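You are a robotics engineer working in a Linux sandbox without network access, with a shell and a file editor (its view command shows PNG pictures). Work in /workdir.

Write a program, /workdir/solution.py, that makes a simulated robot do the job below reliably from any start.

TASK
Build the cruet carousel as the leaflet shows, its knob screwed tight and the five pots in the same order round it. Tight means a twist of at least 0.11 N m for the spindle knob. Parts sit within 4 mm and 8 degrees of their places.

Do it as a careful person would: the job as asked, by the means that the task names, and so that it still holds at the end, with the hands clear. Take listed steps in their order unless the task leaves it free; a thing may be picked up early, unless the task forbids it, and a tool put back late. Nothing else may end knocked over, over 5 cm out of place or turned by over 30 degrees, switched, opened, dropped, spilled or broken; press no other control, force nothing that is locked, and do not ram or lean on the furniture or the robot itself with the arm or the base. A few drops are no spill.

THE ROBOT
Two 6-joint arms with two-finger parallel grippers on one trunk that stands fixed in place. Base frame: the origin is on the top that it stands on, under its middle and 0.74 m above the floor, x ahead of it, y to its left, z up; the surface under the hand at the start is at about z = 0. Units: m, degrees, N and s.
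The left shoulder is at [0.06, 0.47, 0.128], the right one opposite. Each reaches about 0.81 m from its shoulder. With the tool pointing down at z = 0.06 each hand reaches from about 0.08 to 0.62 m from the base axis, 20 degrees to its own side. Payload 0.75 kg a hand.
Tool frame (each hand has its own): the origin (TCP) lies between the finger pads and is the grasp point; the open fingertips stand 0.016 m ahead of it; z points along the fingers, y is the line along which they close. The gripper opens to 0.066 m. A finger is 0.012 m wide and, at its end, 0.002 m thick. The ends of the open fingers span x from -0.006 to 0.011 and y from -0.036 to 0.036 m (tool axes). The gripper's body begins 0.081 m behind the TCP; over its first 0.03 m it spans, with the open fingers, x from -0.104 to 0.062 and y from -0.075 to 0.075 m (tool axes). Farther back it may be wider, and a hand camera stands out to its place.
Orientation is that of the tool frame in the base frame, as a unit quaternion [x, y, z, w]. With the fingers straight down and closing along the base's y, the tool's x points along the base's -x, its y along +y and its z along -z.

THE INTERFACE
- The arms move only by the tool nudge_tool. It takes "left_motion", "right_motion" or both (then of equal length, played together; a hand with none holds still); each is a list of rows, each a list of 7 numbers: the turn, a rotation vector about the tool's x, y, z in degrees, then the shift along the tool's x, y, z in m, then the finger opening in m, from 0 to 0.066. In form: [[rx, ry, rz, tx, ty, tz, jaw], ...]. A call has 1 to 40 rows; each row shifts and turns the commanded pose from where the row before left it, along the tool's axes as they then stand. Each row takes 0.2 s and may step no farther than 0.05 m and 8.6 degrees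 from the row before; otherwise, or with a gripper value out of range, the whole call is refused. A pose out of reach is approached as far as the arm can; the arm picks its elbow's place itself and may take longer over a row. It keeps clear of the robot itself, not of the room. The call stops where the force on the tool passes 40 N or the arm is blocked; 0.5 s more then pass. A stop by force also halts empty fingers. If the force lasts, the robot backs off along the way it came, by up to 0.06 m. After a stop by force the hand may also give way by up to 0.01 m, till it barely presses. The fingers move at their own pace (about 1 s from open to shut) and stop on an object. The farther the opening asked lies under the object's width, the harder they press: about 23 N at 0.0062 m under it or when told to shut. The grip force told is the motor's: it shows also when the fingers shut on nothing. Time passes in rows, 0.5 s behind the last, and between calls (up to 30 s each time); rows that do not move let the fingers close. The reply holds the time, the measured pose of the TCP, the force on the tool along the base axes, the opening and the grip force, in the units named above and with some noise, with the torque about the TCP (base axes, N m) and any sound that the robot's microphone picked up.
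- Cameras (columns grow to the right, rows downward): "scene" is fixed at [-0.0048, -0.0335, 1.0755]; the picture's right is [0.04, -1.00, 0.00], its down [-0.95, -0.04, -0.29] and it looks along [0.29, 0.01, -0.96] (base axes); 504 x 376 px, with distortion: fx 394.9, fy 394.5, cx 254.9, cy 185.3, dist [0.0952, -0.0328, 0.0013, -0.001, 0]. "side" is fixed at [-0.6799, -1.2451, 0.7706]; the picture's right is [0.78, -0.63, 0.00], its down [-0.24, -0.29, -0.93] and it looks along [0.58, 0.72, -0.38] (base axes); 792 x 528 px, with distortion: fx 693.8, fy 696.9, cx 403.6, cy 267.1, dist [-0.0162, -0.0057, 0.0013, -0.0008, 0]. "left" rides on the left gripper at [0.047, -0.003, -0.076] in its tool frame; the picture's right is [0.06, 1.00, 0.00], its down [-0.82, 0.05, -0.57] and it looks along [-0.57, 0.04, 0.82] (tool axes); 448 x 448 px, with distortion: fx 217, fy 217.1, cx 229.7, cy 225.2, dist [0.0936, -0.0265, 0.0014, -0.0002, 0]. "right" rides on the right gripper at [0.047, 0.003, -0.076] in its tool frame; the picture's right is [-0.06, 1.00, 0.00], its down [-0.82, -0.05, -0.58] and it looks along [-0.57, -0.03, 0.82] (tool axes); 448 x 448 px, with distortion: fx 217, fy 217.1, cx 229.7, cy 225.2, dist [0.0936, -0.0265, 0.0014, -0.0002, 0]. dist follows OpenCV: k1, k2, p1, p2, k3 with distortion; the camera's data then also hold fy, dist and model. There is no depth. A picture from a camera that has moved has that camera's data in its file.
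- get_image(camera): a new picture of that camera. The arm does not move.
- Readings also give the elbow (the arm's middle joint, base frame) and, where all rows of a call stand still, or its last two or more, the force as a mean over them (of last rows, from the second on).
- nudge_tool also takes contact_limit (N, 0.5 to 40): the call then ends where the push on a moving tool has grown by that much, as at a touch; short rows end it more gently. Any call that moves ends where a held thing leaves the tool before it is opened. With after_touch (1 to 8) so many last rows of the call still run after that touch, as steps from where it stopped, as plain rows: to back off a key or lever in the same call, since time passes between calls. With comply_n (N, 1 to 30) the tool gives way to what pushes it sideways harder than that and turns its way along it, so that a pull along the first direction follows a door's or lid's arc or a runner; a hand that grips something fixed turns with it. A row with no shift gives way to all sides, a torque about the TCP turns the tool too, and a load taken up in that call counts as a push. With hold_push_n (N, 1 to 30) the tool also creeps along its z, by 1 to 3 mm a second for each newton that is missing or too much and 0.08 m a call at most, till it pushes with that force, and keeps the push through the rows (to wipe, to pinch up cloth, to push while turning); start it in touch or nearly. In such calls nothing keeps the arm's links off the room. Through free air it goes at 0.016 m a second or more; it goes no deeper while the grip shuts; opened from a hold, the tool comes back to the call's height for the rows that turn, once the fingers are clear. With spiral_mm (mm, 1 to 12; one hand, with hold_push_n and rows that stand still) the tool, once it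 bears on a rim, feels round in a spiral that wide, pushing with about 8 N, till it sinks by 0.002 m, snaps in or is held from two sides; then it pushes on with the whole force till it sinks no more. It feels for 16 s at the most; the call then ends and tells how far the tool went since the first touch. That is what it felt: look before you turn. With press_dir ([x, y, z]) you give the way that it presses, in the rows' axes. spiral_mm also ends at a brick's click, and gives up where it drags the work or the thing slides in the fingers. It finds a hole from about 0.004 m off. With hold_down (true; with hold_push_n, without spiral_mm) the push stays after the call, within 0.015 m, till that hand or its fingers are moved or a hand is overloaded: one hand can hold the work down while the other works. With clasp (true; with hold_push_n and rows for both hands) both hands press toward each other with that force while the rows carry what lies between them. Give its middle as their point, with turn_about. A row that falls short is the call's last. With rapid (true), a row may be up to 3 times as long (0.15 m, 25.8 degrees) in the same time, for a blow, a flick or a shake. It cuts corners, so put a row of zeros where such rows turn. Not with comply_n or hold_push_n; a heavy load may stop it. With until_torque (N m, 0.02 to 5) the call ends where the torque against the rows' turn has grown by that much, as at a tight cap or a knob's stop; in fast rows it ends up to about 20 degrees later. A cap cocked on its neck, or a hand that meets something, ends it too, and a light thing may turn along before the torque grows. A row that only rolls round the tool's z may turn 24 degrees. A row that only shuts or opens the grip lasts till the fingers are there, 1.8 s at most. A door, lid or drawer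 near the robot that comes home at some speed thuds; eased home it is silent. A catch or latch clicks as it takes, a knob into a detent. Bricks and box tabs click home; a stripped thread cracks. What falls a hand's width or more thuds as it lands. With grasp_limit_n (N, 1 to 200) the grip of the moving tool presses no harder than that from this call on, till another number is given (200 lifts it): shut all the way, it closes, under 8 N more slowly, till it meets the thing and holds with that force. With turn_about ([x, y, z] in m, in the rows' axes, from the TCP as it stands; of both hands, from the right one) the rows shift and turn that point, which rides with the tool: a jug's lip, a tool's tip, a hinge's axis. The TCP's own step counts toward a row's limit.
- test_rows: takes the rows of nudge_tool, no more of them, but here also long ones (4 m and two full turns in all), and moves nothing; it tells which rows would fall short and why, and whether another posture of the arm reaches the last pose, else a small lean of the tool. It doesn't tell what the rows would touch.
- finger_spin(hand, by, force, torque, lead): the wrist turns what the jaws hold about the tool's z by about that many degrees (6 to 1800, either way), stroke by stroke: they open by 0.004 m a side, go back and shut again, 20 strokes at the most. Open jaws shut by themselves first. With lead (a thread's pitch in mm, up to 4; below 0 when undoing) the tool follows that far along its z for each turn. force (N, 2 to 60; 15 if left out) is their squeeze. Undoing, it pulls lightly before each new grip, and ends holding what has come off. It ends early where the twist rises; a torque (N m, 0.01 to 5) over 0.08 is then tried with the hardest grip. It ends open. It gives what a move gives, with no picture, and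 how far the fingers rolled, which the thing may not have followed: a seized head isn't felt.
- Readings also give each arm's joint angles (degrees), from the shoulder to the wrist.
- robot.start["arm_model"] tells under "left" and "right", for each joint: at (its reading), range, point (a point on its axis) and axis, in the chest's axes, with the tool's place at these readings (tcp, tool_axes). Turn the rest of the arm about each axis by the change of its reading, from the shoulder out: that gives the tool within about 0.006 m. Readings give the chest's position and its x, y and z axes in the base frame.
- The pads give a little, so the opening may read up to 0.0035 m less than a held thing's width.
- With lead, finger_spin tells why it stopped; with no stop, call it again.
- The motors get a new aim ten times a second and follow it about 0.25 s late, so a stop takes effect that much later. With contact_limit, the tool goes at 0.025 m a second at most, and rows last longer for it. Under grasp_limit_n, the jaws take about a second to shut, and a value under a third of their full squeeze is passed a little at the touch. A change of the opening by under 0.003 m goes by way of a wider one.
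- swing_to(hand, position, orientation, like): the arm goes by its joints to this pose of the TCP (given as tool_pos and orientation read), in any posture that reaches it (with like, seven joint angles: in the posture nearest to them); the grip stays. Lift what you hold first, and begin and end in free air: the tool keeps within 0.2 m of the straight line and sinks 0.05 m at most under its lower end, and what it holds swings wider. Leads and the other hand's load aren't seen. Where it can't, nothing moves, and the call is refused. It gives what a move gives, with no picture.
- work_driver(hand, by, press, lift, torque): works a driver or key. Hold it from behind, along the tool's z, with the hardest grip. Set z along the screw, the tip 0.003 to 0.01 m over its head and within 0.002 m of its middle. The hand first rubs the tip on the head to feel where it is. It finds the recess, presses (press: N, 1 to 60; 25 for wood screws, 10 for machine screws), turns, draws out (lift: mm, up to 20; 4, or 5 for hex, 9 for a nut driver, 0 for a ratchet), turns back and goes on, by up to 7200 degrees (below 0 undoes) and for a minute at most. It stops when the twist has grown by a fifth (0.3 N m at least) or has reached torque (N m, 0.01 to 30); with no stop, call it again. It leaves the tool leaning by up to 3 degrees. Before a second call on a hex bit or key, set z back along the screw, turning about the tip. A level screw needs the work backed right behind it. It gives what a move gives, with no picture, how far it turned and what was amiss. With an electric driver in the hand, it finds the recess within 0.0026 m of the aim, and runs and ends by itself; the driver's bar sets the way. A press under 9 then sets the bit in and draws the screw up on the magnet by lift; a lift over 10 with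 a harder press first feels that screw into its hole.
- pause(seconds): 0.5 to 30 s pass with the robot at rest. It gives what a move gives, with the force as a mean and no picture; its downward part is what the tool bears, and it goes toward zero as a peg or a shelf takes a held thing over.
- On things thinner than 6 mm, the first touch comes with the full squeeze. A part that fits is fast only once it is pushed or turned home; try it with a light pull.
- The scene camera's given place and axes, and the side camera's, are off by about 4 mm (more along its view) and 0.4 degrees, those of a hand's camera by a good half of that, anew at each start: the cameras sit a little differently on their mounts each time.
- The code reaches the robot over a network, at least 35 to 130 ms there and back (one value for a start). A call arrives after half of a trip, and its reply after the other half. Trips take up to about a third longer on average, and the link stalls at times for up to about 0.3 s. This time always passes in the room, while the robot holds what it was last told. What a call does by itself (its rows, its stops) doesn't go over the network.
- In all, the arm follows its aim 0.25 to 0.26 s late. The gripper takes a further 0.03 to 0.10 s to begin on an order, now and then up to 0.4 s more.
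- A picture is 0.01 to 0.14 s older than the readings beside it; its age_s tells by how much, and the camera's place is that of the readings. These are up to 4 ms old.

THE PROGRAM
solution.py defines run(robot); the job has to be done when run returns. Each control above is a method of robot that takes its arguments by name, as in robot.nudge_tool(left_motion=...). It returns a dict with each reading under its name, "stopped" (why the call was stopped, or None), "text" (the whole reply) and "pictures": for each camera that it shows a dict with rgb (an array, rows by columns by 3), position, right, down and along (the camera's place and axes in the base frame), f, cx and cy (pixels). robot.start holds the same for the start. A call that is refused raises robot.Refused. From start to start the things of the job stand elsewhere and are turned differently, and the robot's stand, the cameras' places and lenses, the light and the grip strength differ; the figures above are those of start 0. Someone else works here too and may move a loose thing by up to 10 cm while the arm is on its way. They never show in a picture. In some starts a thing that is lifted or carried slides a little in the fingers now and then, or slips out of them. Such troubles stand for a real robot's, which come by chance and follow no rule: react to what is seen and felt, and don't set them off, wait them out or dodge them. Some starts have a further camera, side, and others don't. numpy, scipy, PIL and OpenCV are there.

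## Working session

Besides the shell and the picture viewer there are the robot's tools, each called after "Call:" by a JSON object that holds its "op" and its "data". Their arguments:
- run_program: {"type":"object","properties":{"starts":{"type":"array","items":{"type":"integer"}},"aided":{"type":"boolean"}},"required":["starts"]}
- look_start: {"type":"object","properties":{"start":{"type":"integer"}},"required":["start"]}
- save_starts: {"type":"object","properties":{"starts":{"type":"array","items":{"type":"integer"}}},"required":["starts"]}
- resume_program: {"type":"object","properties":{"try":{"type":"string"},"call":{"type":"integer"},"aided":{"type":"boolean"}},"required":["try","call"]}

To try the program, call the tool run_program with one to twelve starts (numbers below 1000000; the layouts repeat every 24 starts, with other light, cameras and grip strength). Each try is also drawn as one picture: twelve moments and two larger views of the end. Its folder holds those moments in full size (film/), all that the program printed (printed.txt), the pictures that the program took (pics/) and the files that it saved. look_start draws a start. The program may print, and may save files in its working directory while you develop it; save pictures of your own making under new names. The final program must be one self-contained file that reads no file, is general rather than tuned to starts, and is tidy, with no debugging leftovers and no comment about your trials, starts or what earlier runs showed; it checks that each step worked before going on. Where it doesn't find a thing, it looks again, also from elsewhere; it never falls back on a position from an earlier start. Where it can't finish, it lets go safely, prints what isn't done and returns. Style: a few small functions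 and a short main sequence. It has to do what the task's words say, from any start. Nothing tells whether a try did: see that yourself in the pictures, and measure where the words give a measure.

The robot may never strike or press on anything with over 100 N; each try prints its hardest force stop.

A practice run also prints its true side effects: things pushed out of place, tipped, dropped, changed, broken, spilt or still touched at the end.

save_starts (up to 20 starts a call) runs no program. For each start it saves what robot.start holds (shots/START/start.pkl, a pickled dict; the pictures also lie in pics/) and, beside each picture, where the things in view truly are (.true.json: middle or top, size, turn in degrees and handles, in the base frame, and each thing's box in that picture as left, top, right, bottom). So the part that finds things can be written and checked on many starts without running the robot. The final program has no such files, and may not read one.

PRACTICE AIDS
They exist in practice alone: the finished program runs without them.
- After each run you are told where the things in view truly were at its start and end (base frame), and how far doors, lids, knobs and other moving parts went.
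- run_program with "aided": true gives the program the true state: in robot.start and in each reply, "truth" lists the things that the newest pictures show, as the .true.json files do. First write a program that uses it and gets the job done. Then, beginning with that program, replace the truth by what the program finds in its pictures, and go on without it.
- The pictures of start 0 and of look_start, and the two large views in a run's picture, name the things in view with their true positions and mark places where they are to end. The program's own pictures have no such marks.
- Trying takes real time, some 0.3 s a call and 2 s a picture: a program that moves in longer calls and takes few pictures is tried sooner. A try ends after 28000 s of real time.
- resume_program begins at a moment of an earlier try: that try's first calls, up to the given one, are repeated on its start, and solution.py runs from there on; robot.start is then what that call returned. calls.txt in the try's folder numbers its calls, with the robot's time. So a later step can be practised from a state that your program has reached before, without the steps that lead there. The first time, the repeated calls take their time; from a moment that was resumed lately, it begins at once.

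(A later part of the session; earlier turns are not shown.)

View /workdir/v/sc4.png

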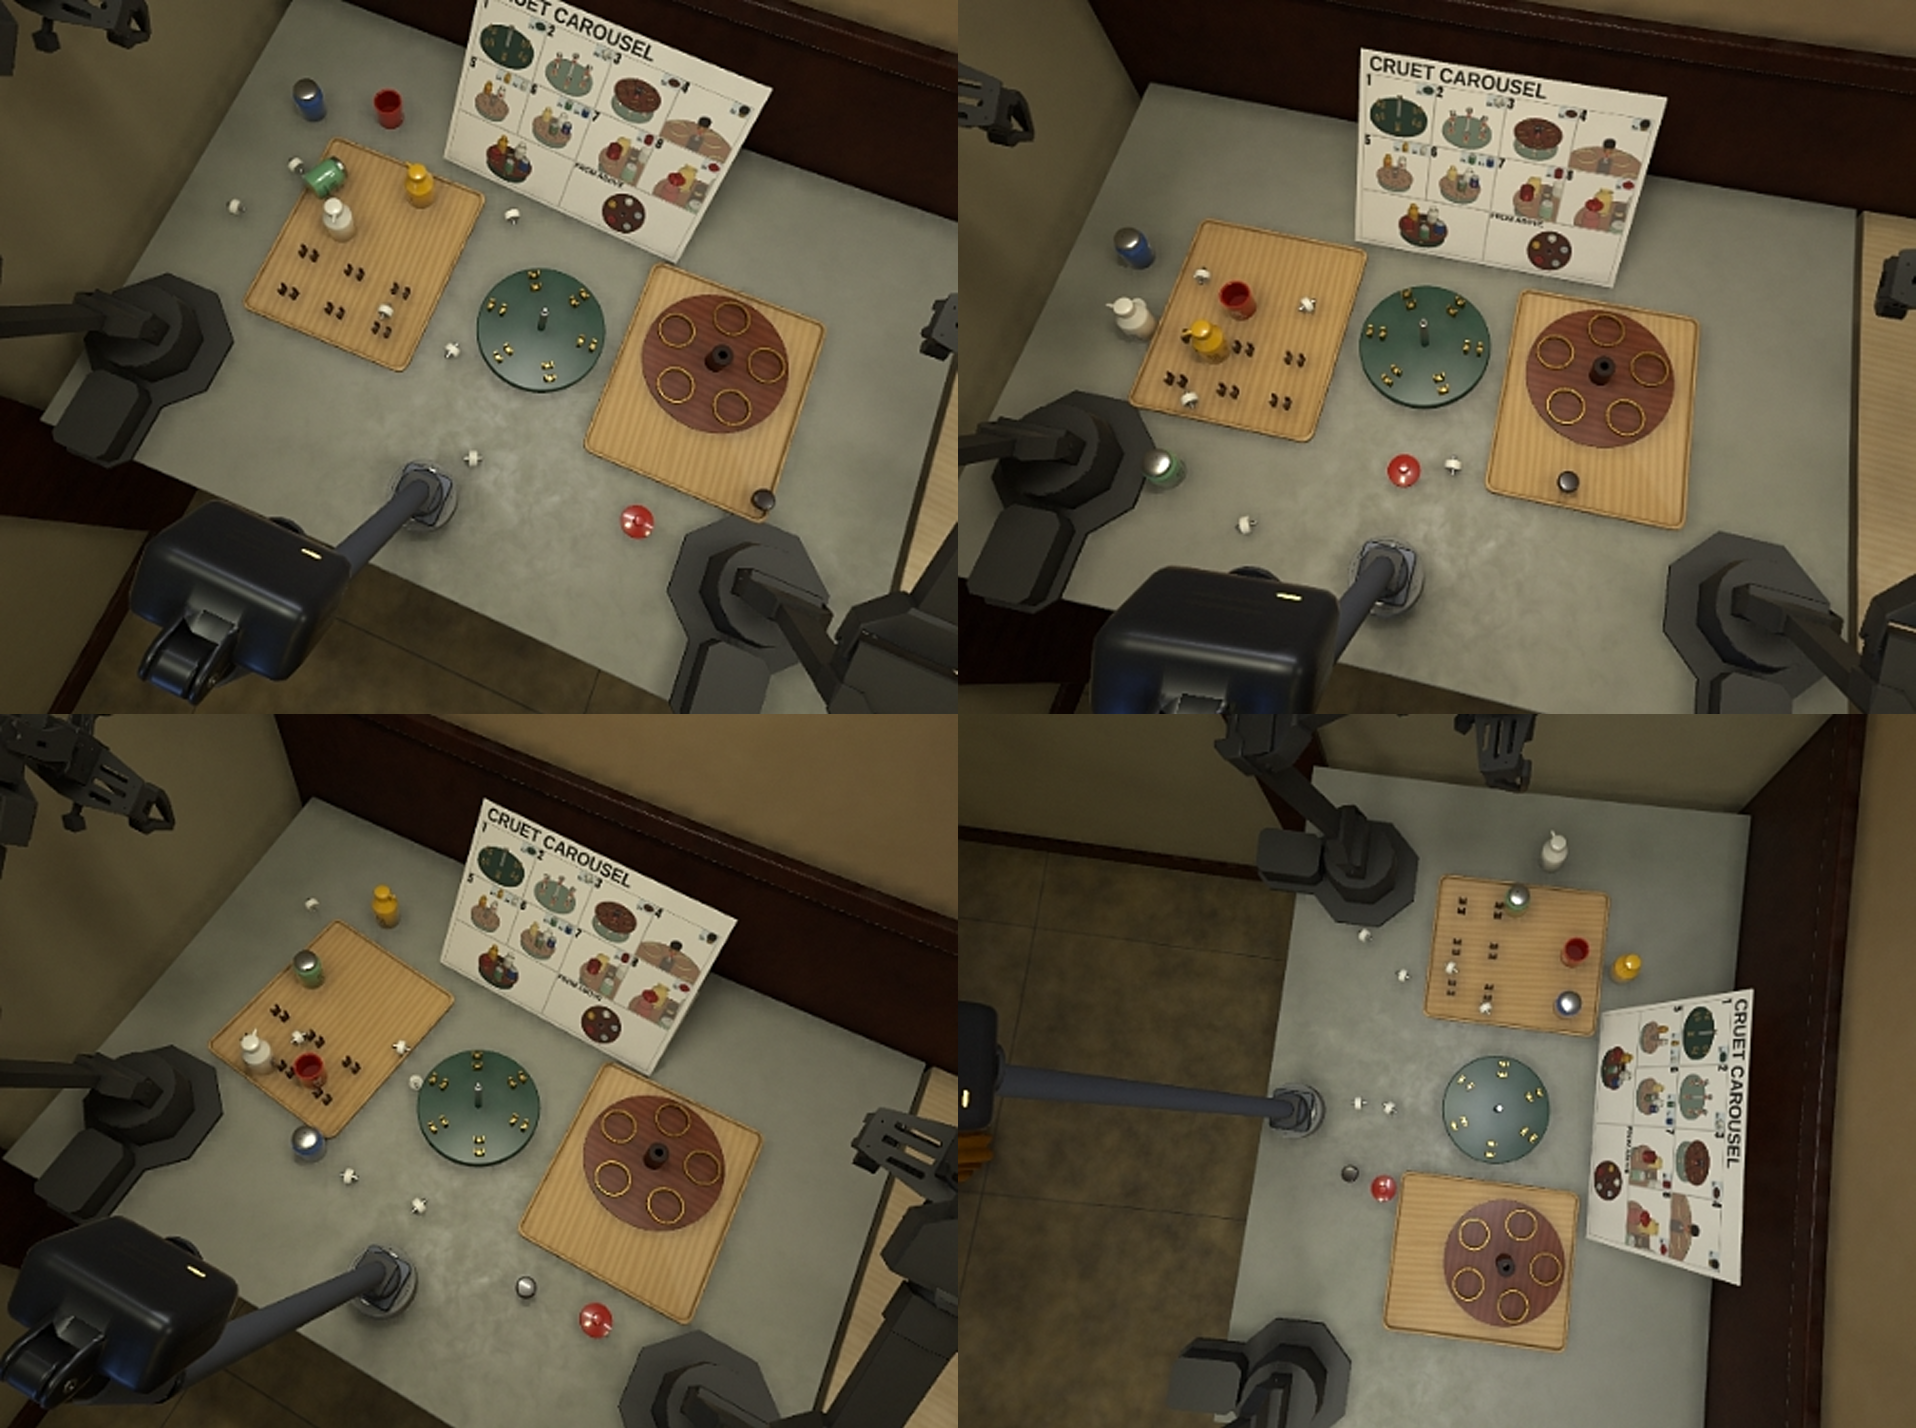

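View /workdir/v/sw.png

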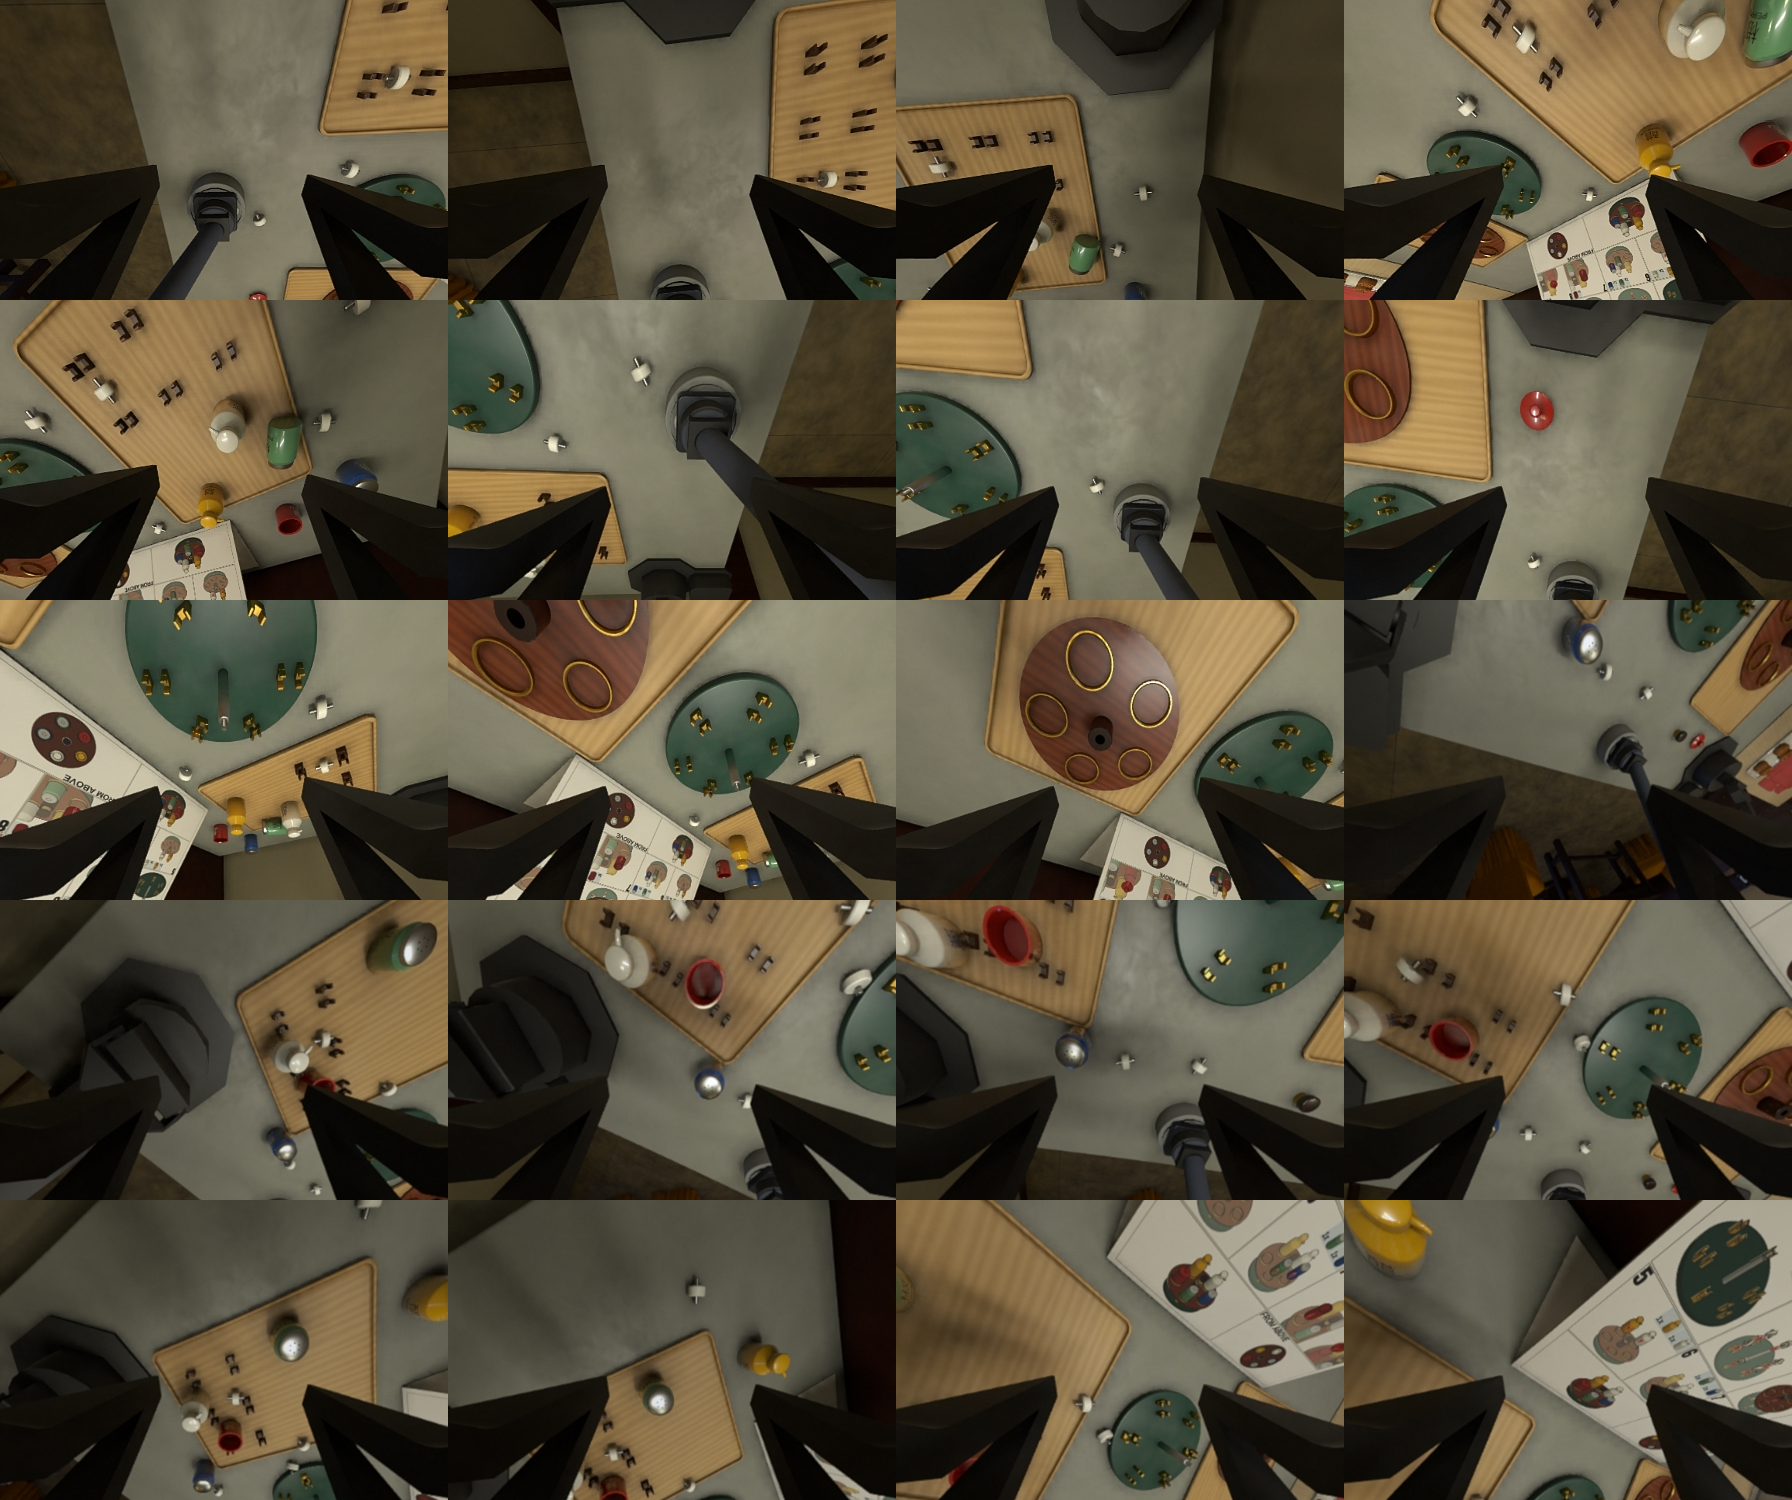

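```bash
cd /workdir && ls && wc -l src/*.py && cat build.sh && cat src/a_geom.py src/b_parts.py
```

```text
build.sh
devarm.py
dv.py
kin.py
m1.py
m2.py
m3.py
m4.py
mock.py
old
pics
rect.py
runs
shots
solution.py
src
start0
t1.py
t2.py
t3.py
t4.py
t5.py
t6.py
t_plan.py
t_plan2.py
util.py
v
vis0.py
zoom.py
  130 src/a_geom.py
  143 src/b_parts.py
  167 src/c_arm.py
  299 src/d_plan.py
  229 src/e_see.py
  219 src/g_job.py
   49 src/x_log.py
   53 src/y_aided.py
 1289 total
cat src/[a-w]_*.py src/x_log.py "$@" > solution.py && python -c "import ast;ast.parse(open('solution.py').read())"
"""Builds the cruet carousel: six rollers, the platter, the knob, five pots and the lid.

Poses are 4 x 4 matrices in the base frame, lengths are in m unless a table says mm.
Every part is round; its own z is its axis.
"""
from dataclasses import dataclass, replace
from functools import cached_property
from itertools import product

import cv2
import numpy as np
from scipy.ndimage import gaussian_filter1d, map_coordinates
from scipy.optimize import least_squares
from scipy.spatial.transform import Rotation

MM, DEG = 1e-3, np.pi / 180
X, Y, Z = range(3)
UP = np.array([0.0, 0.0, 1.0])
inv, norm = np.linalg.inv, np.linalg.norm


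class Failed(Exception):
    """A step did not work; the text tells why."""


# ---------------------------------------------------------------- geometry

def shift(x=0.0, y=0.0, z=0.0):
    x, y, z = np.broadcast_arrays(x, y, z)
    pose = np.tile(np.eye(4), x.shape + (1, 1))
    pose[..., :3, 3] = np.stack([x, y, z], -1)
    return pose


def rot(axis, angle):
    pose = np.tile(np.eye(4), np.shape(angle) + (1, 1))
    i, j = (axis + 1) % 3, (axis + 2) % 3
    pose[..., i, i] = pose[..., j, j] = np.cos(angle)
    pose[..., j, i], pose[..., i, j] = np.sin(angle), -np.sin(angle)
    return pose


def moved(pose, change):
    """The pose turned about its own origin by change[:3] and shifted by change[3:]."""
    change = np.asarray(change, float)
    out = np.array(np.broadcast_to(pose, np.broadcast_shapes(pose.shape, change.shape[:-1] + (4, 4))))
    out[..., :3, :3] = Rotation.from_rotvec(change[..., :3]).as_matrix() @ pose[..., :3, :3]
    out[..., :3, 3] += change[..., 3:]
    return out


def difference(a, b):
    """The change that moves pose b to pose a."""
    turn = Rotation.from_matrix(a[..., :3, :3] @ b[..., :3, :3].swapaxes(-1, -2)).as_rotvec()
    return np.concatenate([turn, a[..., :3, 3] - b[..., :3, 3]], -1)


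def turn_between(a, b):
    """The least rotation vector that takes direction a to direction b."""
    axis = np.cross(a, b)
    sine = norm(axis, axis=-1, keepdims=True)
    return axis / np.maximum(sine, 1e-9) * np.arctan2(sine, np.sum(a * b, -1, keepdims=True))


def apply(pose, points):
    return points @ pose[..., :3, :3].swapaxes(-1, -2) + pose[..., None, :3, 3]


def around(count):
    return np.arange(count) * 2 * np.pi / count


def heading(pose, axis=X):
    return np.arctan2(pose[1, axis], pose[0, axis])


def apart(a, b):
    """Level distance between two poses."""
    return norm(a[..., :2, 3] - b[..., :2, 3], axis=-1)


# ---------------------------------------------------------------- the arms' kinematics

SHOULDER = {'left': (0.06, 0.47, 0.128), 'right': (0.06, -0.47, 0.128)}
READING_SIGN = {'left': np.array([-1, 1, 1, -1, 1, -1]), 'right': np.ones(6)}
RISE, CRANK, FOREARM, HAND = 0.3, 0.06, 0.3, 0.2
UPPER_ARM, STRAIGHT = np.hypot(RISE, CRANK), np.arctan2(CRANK, RISE)
JOINT_MIN = np.array([-165, -95, 30, -150, 15, -165]) * DEG
JOINT_MAX = np.array([165, 65, 168, 150, 120, 165]) * DEG
DOWN = rot(Y, np.pi)


def links(side, q):
    """The frames of the upper arm, the forearm and the tool."""
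    q = np.moveaxis(q, -1, 0)
    upper = shift(*SHOULDER[side]) @ rot(Z, q[0]) @ rot(Y, q[1])
    fore = upper @ shift(CRANK, 0, RISE) @ rot(Y, q[2])
    tool = fore @ shift(z=FOREARM) @ rot(Z, q[3]) @ rot(Y, q[4]) @ rot(Z, q[5]) @ shift(z=HAND)
    return upper, fore, tool


def tool_at(side, q):
    return links(side, q)[2]


def joints_for(side, tool, stretch=False):
    """Joint angles for tool poses, NaN where out of reach; with stretch, as far as the arm goes."""
    wrist = tool[..., :3, 3] - HAND * tool[..., :3, Z] - SHOULDER[side]
    cosine = (np.sum(wrist ** 2, -1) - UPPER_ARM ** 2 - FOREARM ** 2) / (2 * UPPER_ARM * FOREARM)
    bend = np.arccos(np.clip(cosine, -1, np.cos(JOINT_MIN[2] - STRAIGHT + 1e-3) if stretch else 1))
    waist = np.arctan2(wrist[..., Y], wrist[..., X])
    pitch = (np.arctan2(norm(wrist[..., :2], axis=-1), wrist[..., Z])
             - np.arctan2(FOREARM * np.sin(bend), UPPER_ARM + FOREARM * np.cos(bend)))
    m = rot(Y, -pitch - bend) @ rot(Z, -waist) @ tool
    q = np.stack([waist, pitch - STRAIGHT, bend + STRAIGHT, np.arctan2(m[..., 1, 2], m[..., 0, 2]),
                  np.arccos(np.clip(m[..., 2, 2], -1, 1)), np.arctan2(m[..., 2, 1], -m[..., 2, 0])], -1)
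    return np.where(in_range(q)[..., None], q, np.nan)


def in_range(q):
    return np.all((q >= JOINT_MIN) & (q <= JOINT_MAX), -1)


def levers(q):
    """How far the arm reaches out beyond each joint: a measure of the weight that the joint bears."""
    q = np.moveaxis(q, -1, 0)
    hand = HAND * (np.sin(q[1] + q[2]) * np.cos(q[4]) + np.cos(q[1] + q[2]) * np.sin(q[4]) * np.cos(q[3]))
    fore = FOREARM * np.sin(q[1] + q[2]) + 0.4 * hand
    sideways = HAND * np.sin(q[1] + q[2]) * np.sin(q[4]) * np.sin(q[3])
    return np.stack([0 * hand, UPPER_ARM * np.sin(q[1] + STRAIGHT) + 0.6 * fore, fore, -sideways, hand, 0 * hand], -1)


# ---------------------------------------------------------------- the things (sizes in mm)

def drum(radius, low, high, x=0, y=0):
    """A solid: its pose and its half length, half width, corner radius and half height."""
    return shift(x * MM, y * MM, (low + high) / 2 * MM), np.array([0, 0, radius, (high - low) / 2]) * MM


def block(length, width, low, high, x=0, y=0):
    return (shift(x * MM, y * MM, (low + high) / 2 * MM),
            np.array([length / 2, width / 2, 0, (high - low) / 2]) * MM)


def placed(pose, solids):
    return [(pose @ own, size) for own, size in solids]


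FORK_RADIUS, AXLE_HEIGHT, RING_RADIUS, PLATTER_HEIGHT, SHOULDER_HEIGHT = 74.35, 31.7, 75.0, 43.7, 92.0
CRADLES = [(x, y + side) for x in (-45, -115) for y in (-80, 0, 80) for side in (-10, 10)]
TRAY = [block(330, 280, -20, 5), block(330, 6, 0, 12, 0, 137), block(330, 6, 0, 12, 0, -137),
        block(6, 280, 0, 12, 162, 0), block(6, 280, 0, 12, -162, 0)]
CRUET = [drum(23, 0, 60), drum(18, 60, 68), drum(14, 68, 86), drum(25, 77, 86)]
SHAKER = [drum(23, 0, 53), drum(20, 53, 64)]
SOLIDS = {
    'base': [drum(100, -20, 17.6), drum(6, 0, 102)] + [
        solid for angle in around(6) for solid in placed(rot(Z, angle), [block(25.5, 14.6, 0, 39.2, FORK_RADIUS)])],
    'roller': [drum(12, -5.5, 5.5), drum(2.5, -15, 15)],
    'platter': [drum(110, 0, 14), drum(16, 0, 46)],
    'knob': [drum(11, 0, 14), drum(15, 14, 28)],
    'vinegar': CRUET, 'soy': CRUET, 'pepper': SHAKER, 'salt': SHAKER,
    'chilli': [drum(23, 0, 46)],
    'lid': [drum(23.5, 0, 12), drum(7.5, 12, 28)],
    'roller tray': TRAY + [block(14.6, 5.4, 0, 26, x, y) for x, y in CRADLES],
    'platter tray': TRAY,
    'leaflet': placed(rot(Y, 25 * DEG), [block(200, 420, -30, 310, 100)]),
}
POLE = drum(50, 0, 40, -5), drum(36, 0, 130, -5), *placed(shift(-0.01, 0, 0.12) @ rot(Y, -19 * DEG), [drum(24, 0, 700)])
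MOUNTS = [solid for x, y, _ in SHOULDER.values()
          for solid in placed(shift(x, y), [drum(104, -20, 22), drum(68, 0, 165), block(140, 130, 0, 80, -130)])]
POTS = ('vinegar', 'soy', 'salt', 'pepper', 'chilli')      # clockwise from above, as in the leaflet
WEIGHT = {'platter': 1.5, **dict.fromkeys(POTS, 0.6)}       # roughly, against one another
WHEEL_TURNS = (90, 80, 100, 70, 110, 60, 120, 50, 130)
LEANS = (0, 10, -10, 20, -20, 30, -30, 40, -40, 50, -50)

# Where a part is gripped: height on its axis, width there, how far ahead of the TCP that point lies,
# the opening before the grip, and the angles between the fingers and the part's axis.
GRIPS = {
    'roller': (0, 24, 8, 38, WHEEL_TURNS),
    'platter': (32, 32, 2, 60, (0, 10, 20, 30)),
    'knob': (21, 30, 3, 50, (0,)),
    'vinegar': (43, 46, 2, 66, LEANS), 'soy': (43, 46, 2, 66, LEANS),
    'salt': (40, 46, 2, 66, LEANS), 'pepper': (40, 46, 2, 66, LEANS),
    'chilli': (34, 46, 5, 66, LEANS),
    'lid': (23, 15, 9, 40, LEANS[:7]),
}


@dataclass(eq=False)
class Thing:
    kind: str
    pose: np.ndarray
    fitted: bool = False

    @property
    def solids(self):
        return placed(self.pose, SOLIDS[self.kind])


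@dataclass(eq=False)
class Grip:
    """The tool's pose in the part's frame, the part's width there and the opening to come with."""
    pose: np.ndarray
    width: float
    opening: float
    cost: float
    drop: float = 0.0       # how far above its seat the part has to be let go


def grips_of(kind):
    height, width, depth, opening, angles = GRIPS[kind]
    pads = shift(0 if kind == 'knob' else -3 * MM, 0, -depth * MM)      # the knob lies on the wrist's axis
    grips = [Grip(shift(z=height * MM) @ rot(Y, -angle * DEG) @ DOWN @ pads, width * MM, opening * MM,
                  abs(angle - angles[0]) / 20) for angle in angles]
    if kind == 'roller':    # in a tight place: by the wheel's faces, the fingertips just above the axle
        grips.append(Grip(rot(X, np.pi / 2) @ shift(-5.5 * MM, 0, -19 * MM), 11 * MM, 22 * MM, 4.0, 6 * MM))
    return grips


def surface_points(solids):
    """Points on the rims and the underside of round solids."""
    points = []
    for pose, (_, _, radius, half) in solids:
        for r, z in product(np.arange(radius, 0, -0.015), np.linspace(-half, half, 2 + int(half / 0.015))):
            angles = around(max(8, int(r * 2 * np.pi / 0.012)))
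            points.append(apply(pose, np.stack([r * np.cos(angles), r * np.sin(angles), z + 0 * angles], 1)))
    return np.vstack(points)


# The robot as balls (x, y, z, radius): a finger from its inner face, the hand in the tool's frame, the links.
FINGER = np.array([(x, r, z, r) for z, r, xs in [
    (14.5, 1.5, (3, 6, 9)), (11, 2, (2, 5.5, 9)), (6.5, 3, (0, 4, 8.5)), (0, 4.5, (-2, 3, 8)), (-9, 6, (-5, 1, 7.5)),
    (-20, 8, (-9, -1, 7)), (-32, 10, (-13, -1, 11)), (-44, 11, (-17, -1, 15)), (-57, 11, (-21, -1, 18))]
    for x in xs]) * MM
BODY = np.array([(x, y, -84, 17) for x in (-14, 14) for y in range(-60, 61, 15)]
                + [(38, 0, -82, 13), (52, 0, -82, 13)]
                + [(x, y, -112, 25) for x in (-45, -68, -92) for y in (-13, 13)]
                + [(-10, 0, z, 42) for z in (-130, -165, -200)]) * MM
UPPER_BALLS = np.array([(0, 0, z, 40) for z in (170, 210, 250, 295)] + [(60, 0, 300, 45)]) * MM
FORE_BALLS = np.array([(0, 0, z, 42) for z in range(50, 300, 45)]) * MM


def robot_balls(side, q, opening, load=np.zeros((0, 3))):
    """Centres and radii of the balls that cover the arm; load holds points in the tool's frame."""
    finger = FINGER + (0, opening / 2, 0, 0)
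    hand = np.vstack([finger, finger * (1, -1, 1, 1), BODY, np.c_[load, np.zeros(len(load))]])
    groups = UPPER_BALLS, FORE_BALLS, hand
    centres = [apply(frame, balls[:, :3]) for frame, balls in zip(links(side, q), groups)]
    return np.concatenate(centres, -2), np.vstack(groups)[:, 3]


def distance(solid, points):
    """How far the points lie outside the solid (below 0: inside)."""
    pose, (length, width, radius, height) = solid
    x, y, z = np.moveaxis(np.abs((points - pose[:3, 3]) @ pose[:3, :3]) - (length, width, height), -1, 0)
    flat = np.hypot(np.maximum(x, 0), np.maximum(y, 0)) + np.minimum(np.maximum(x, y), 0) - radius
    return np.hypot(np.maximum(flat, 0), np.maximum(z, 0)) + np.minimum(np.maximum(flat, z), 0)


def clearance(centres, radii, solids, enough=0.025):
    """The least gap between the solids and each set of balls, up to the given gap."""
    order = np.resize(np.arange(len(radii)), (-(-len(radii) // 9), 9))       # boxes of nine balls are tested first
    centres, radii = centres[:, order], radii[order]
    low, high = (centres - radii[..., None]).min(2) - enough, (centres + radii[..., None]).max(2) + enough
    lowest, highest, gap = low.min((0, 1)), high.max((0, 1)), np.full(low.shape[:2], enough)
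    for pose, size in solids:
        extent = np.abs(pose[:3, :3]) @ (size[0] + size[2], size[1] + size[2], size[3])
        least, most = pose[:3, 3] - extent, pose[:3, 3] + extent
        if np.all(lowest < most) and np.all(highest > least):
            i, j = np.nonzero(np.all((low < most) & (high > least), 2))
            if len(i):
                gap[i, j] = np.minimum(gap[i, j], (distance((pose, size), centres[i, j]) - radii[j]).min(1))
    return gap.min(1)
```

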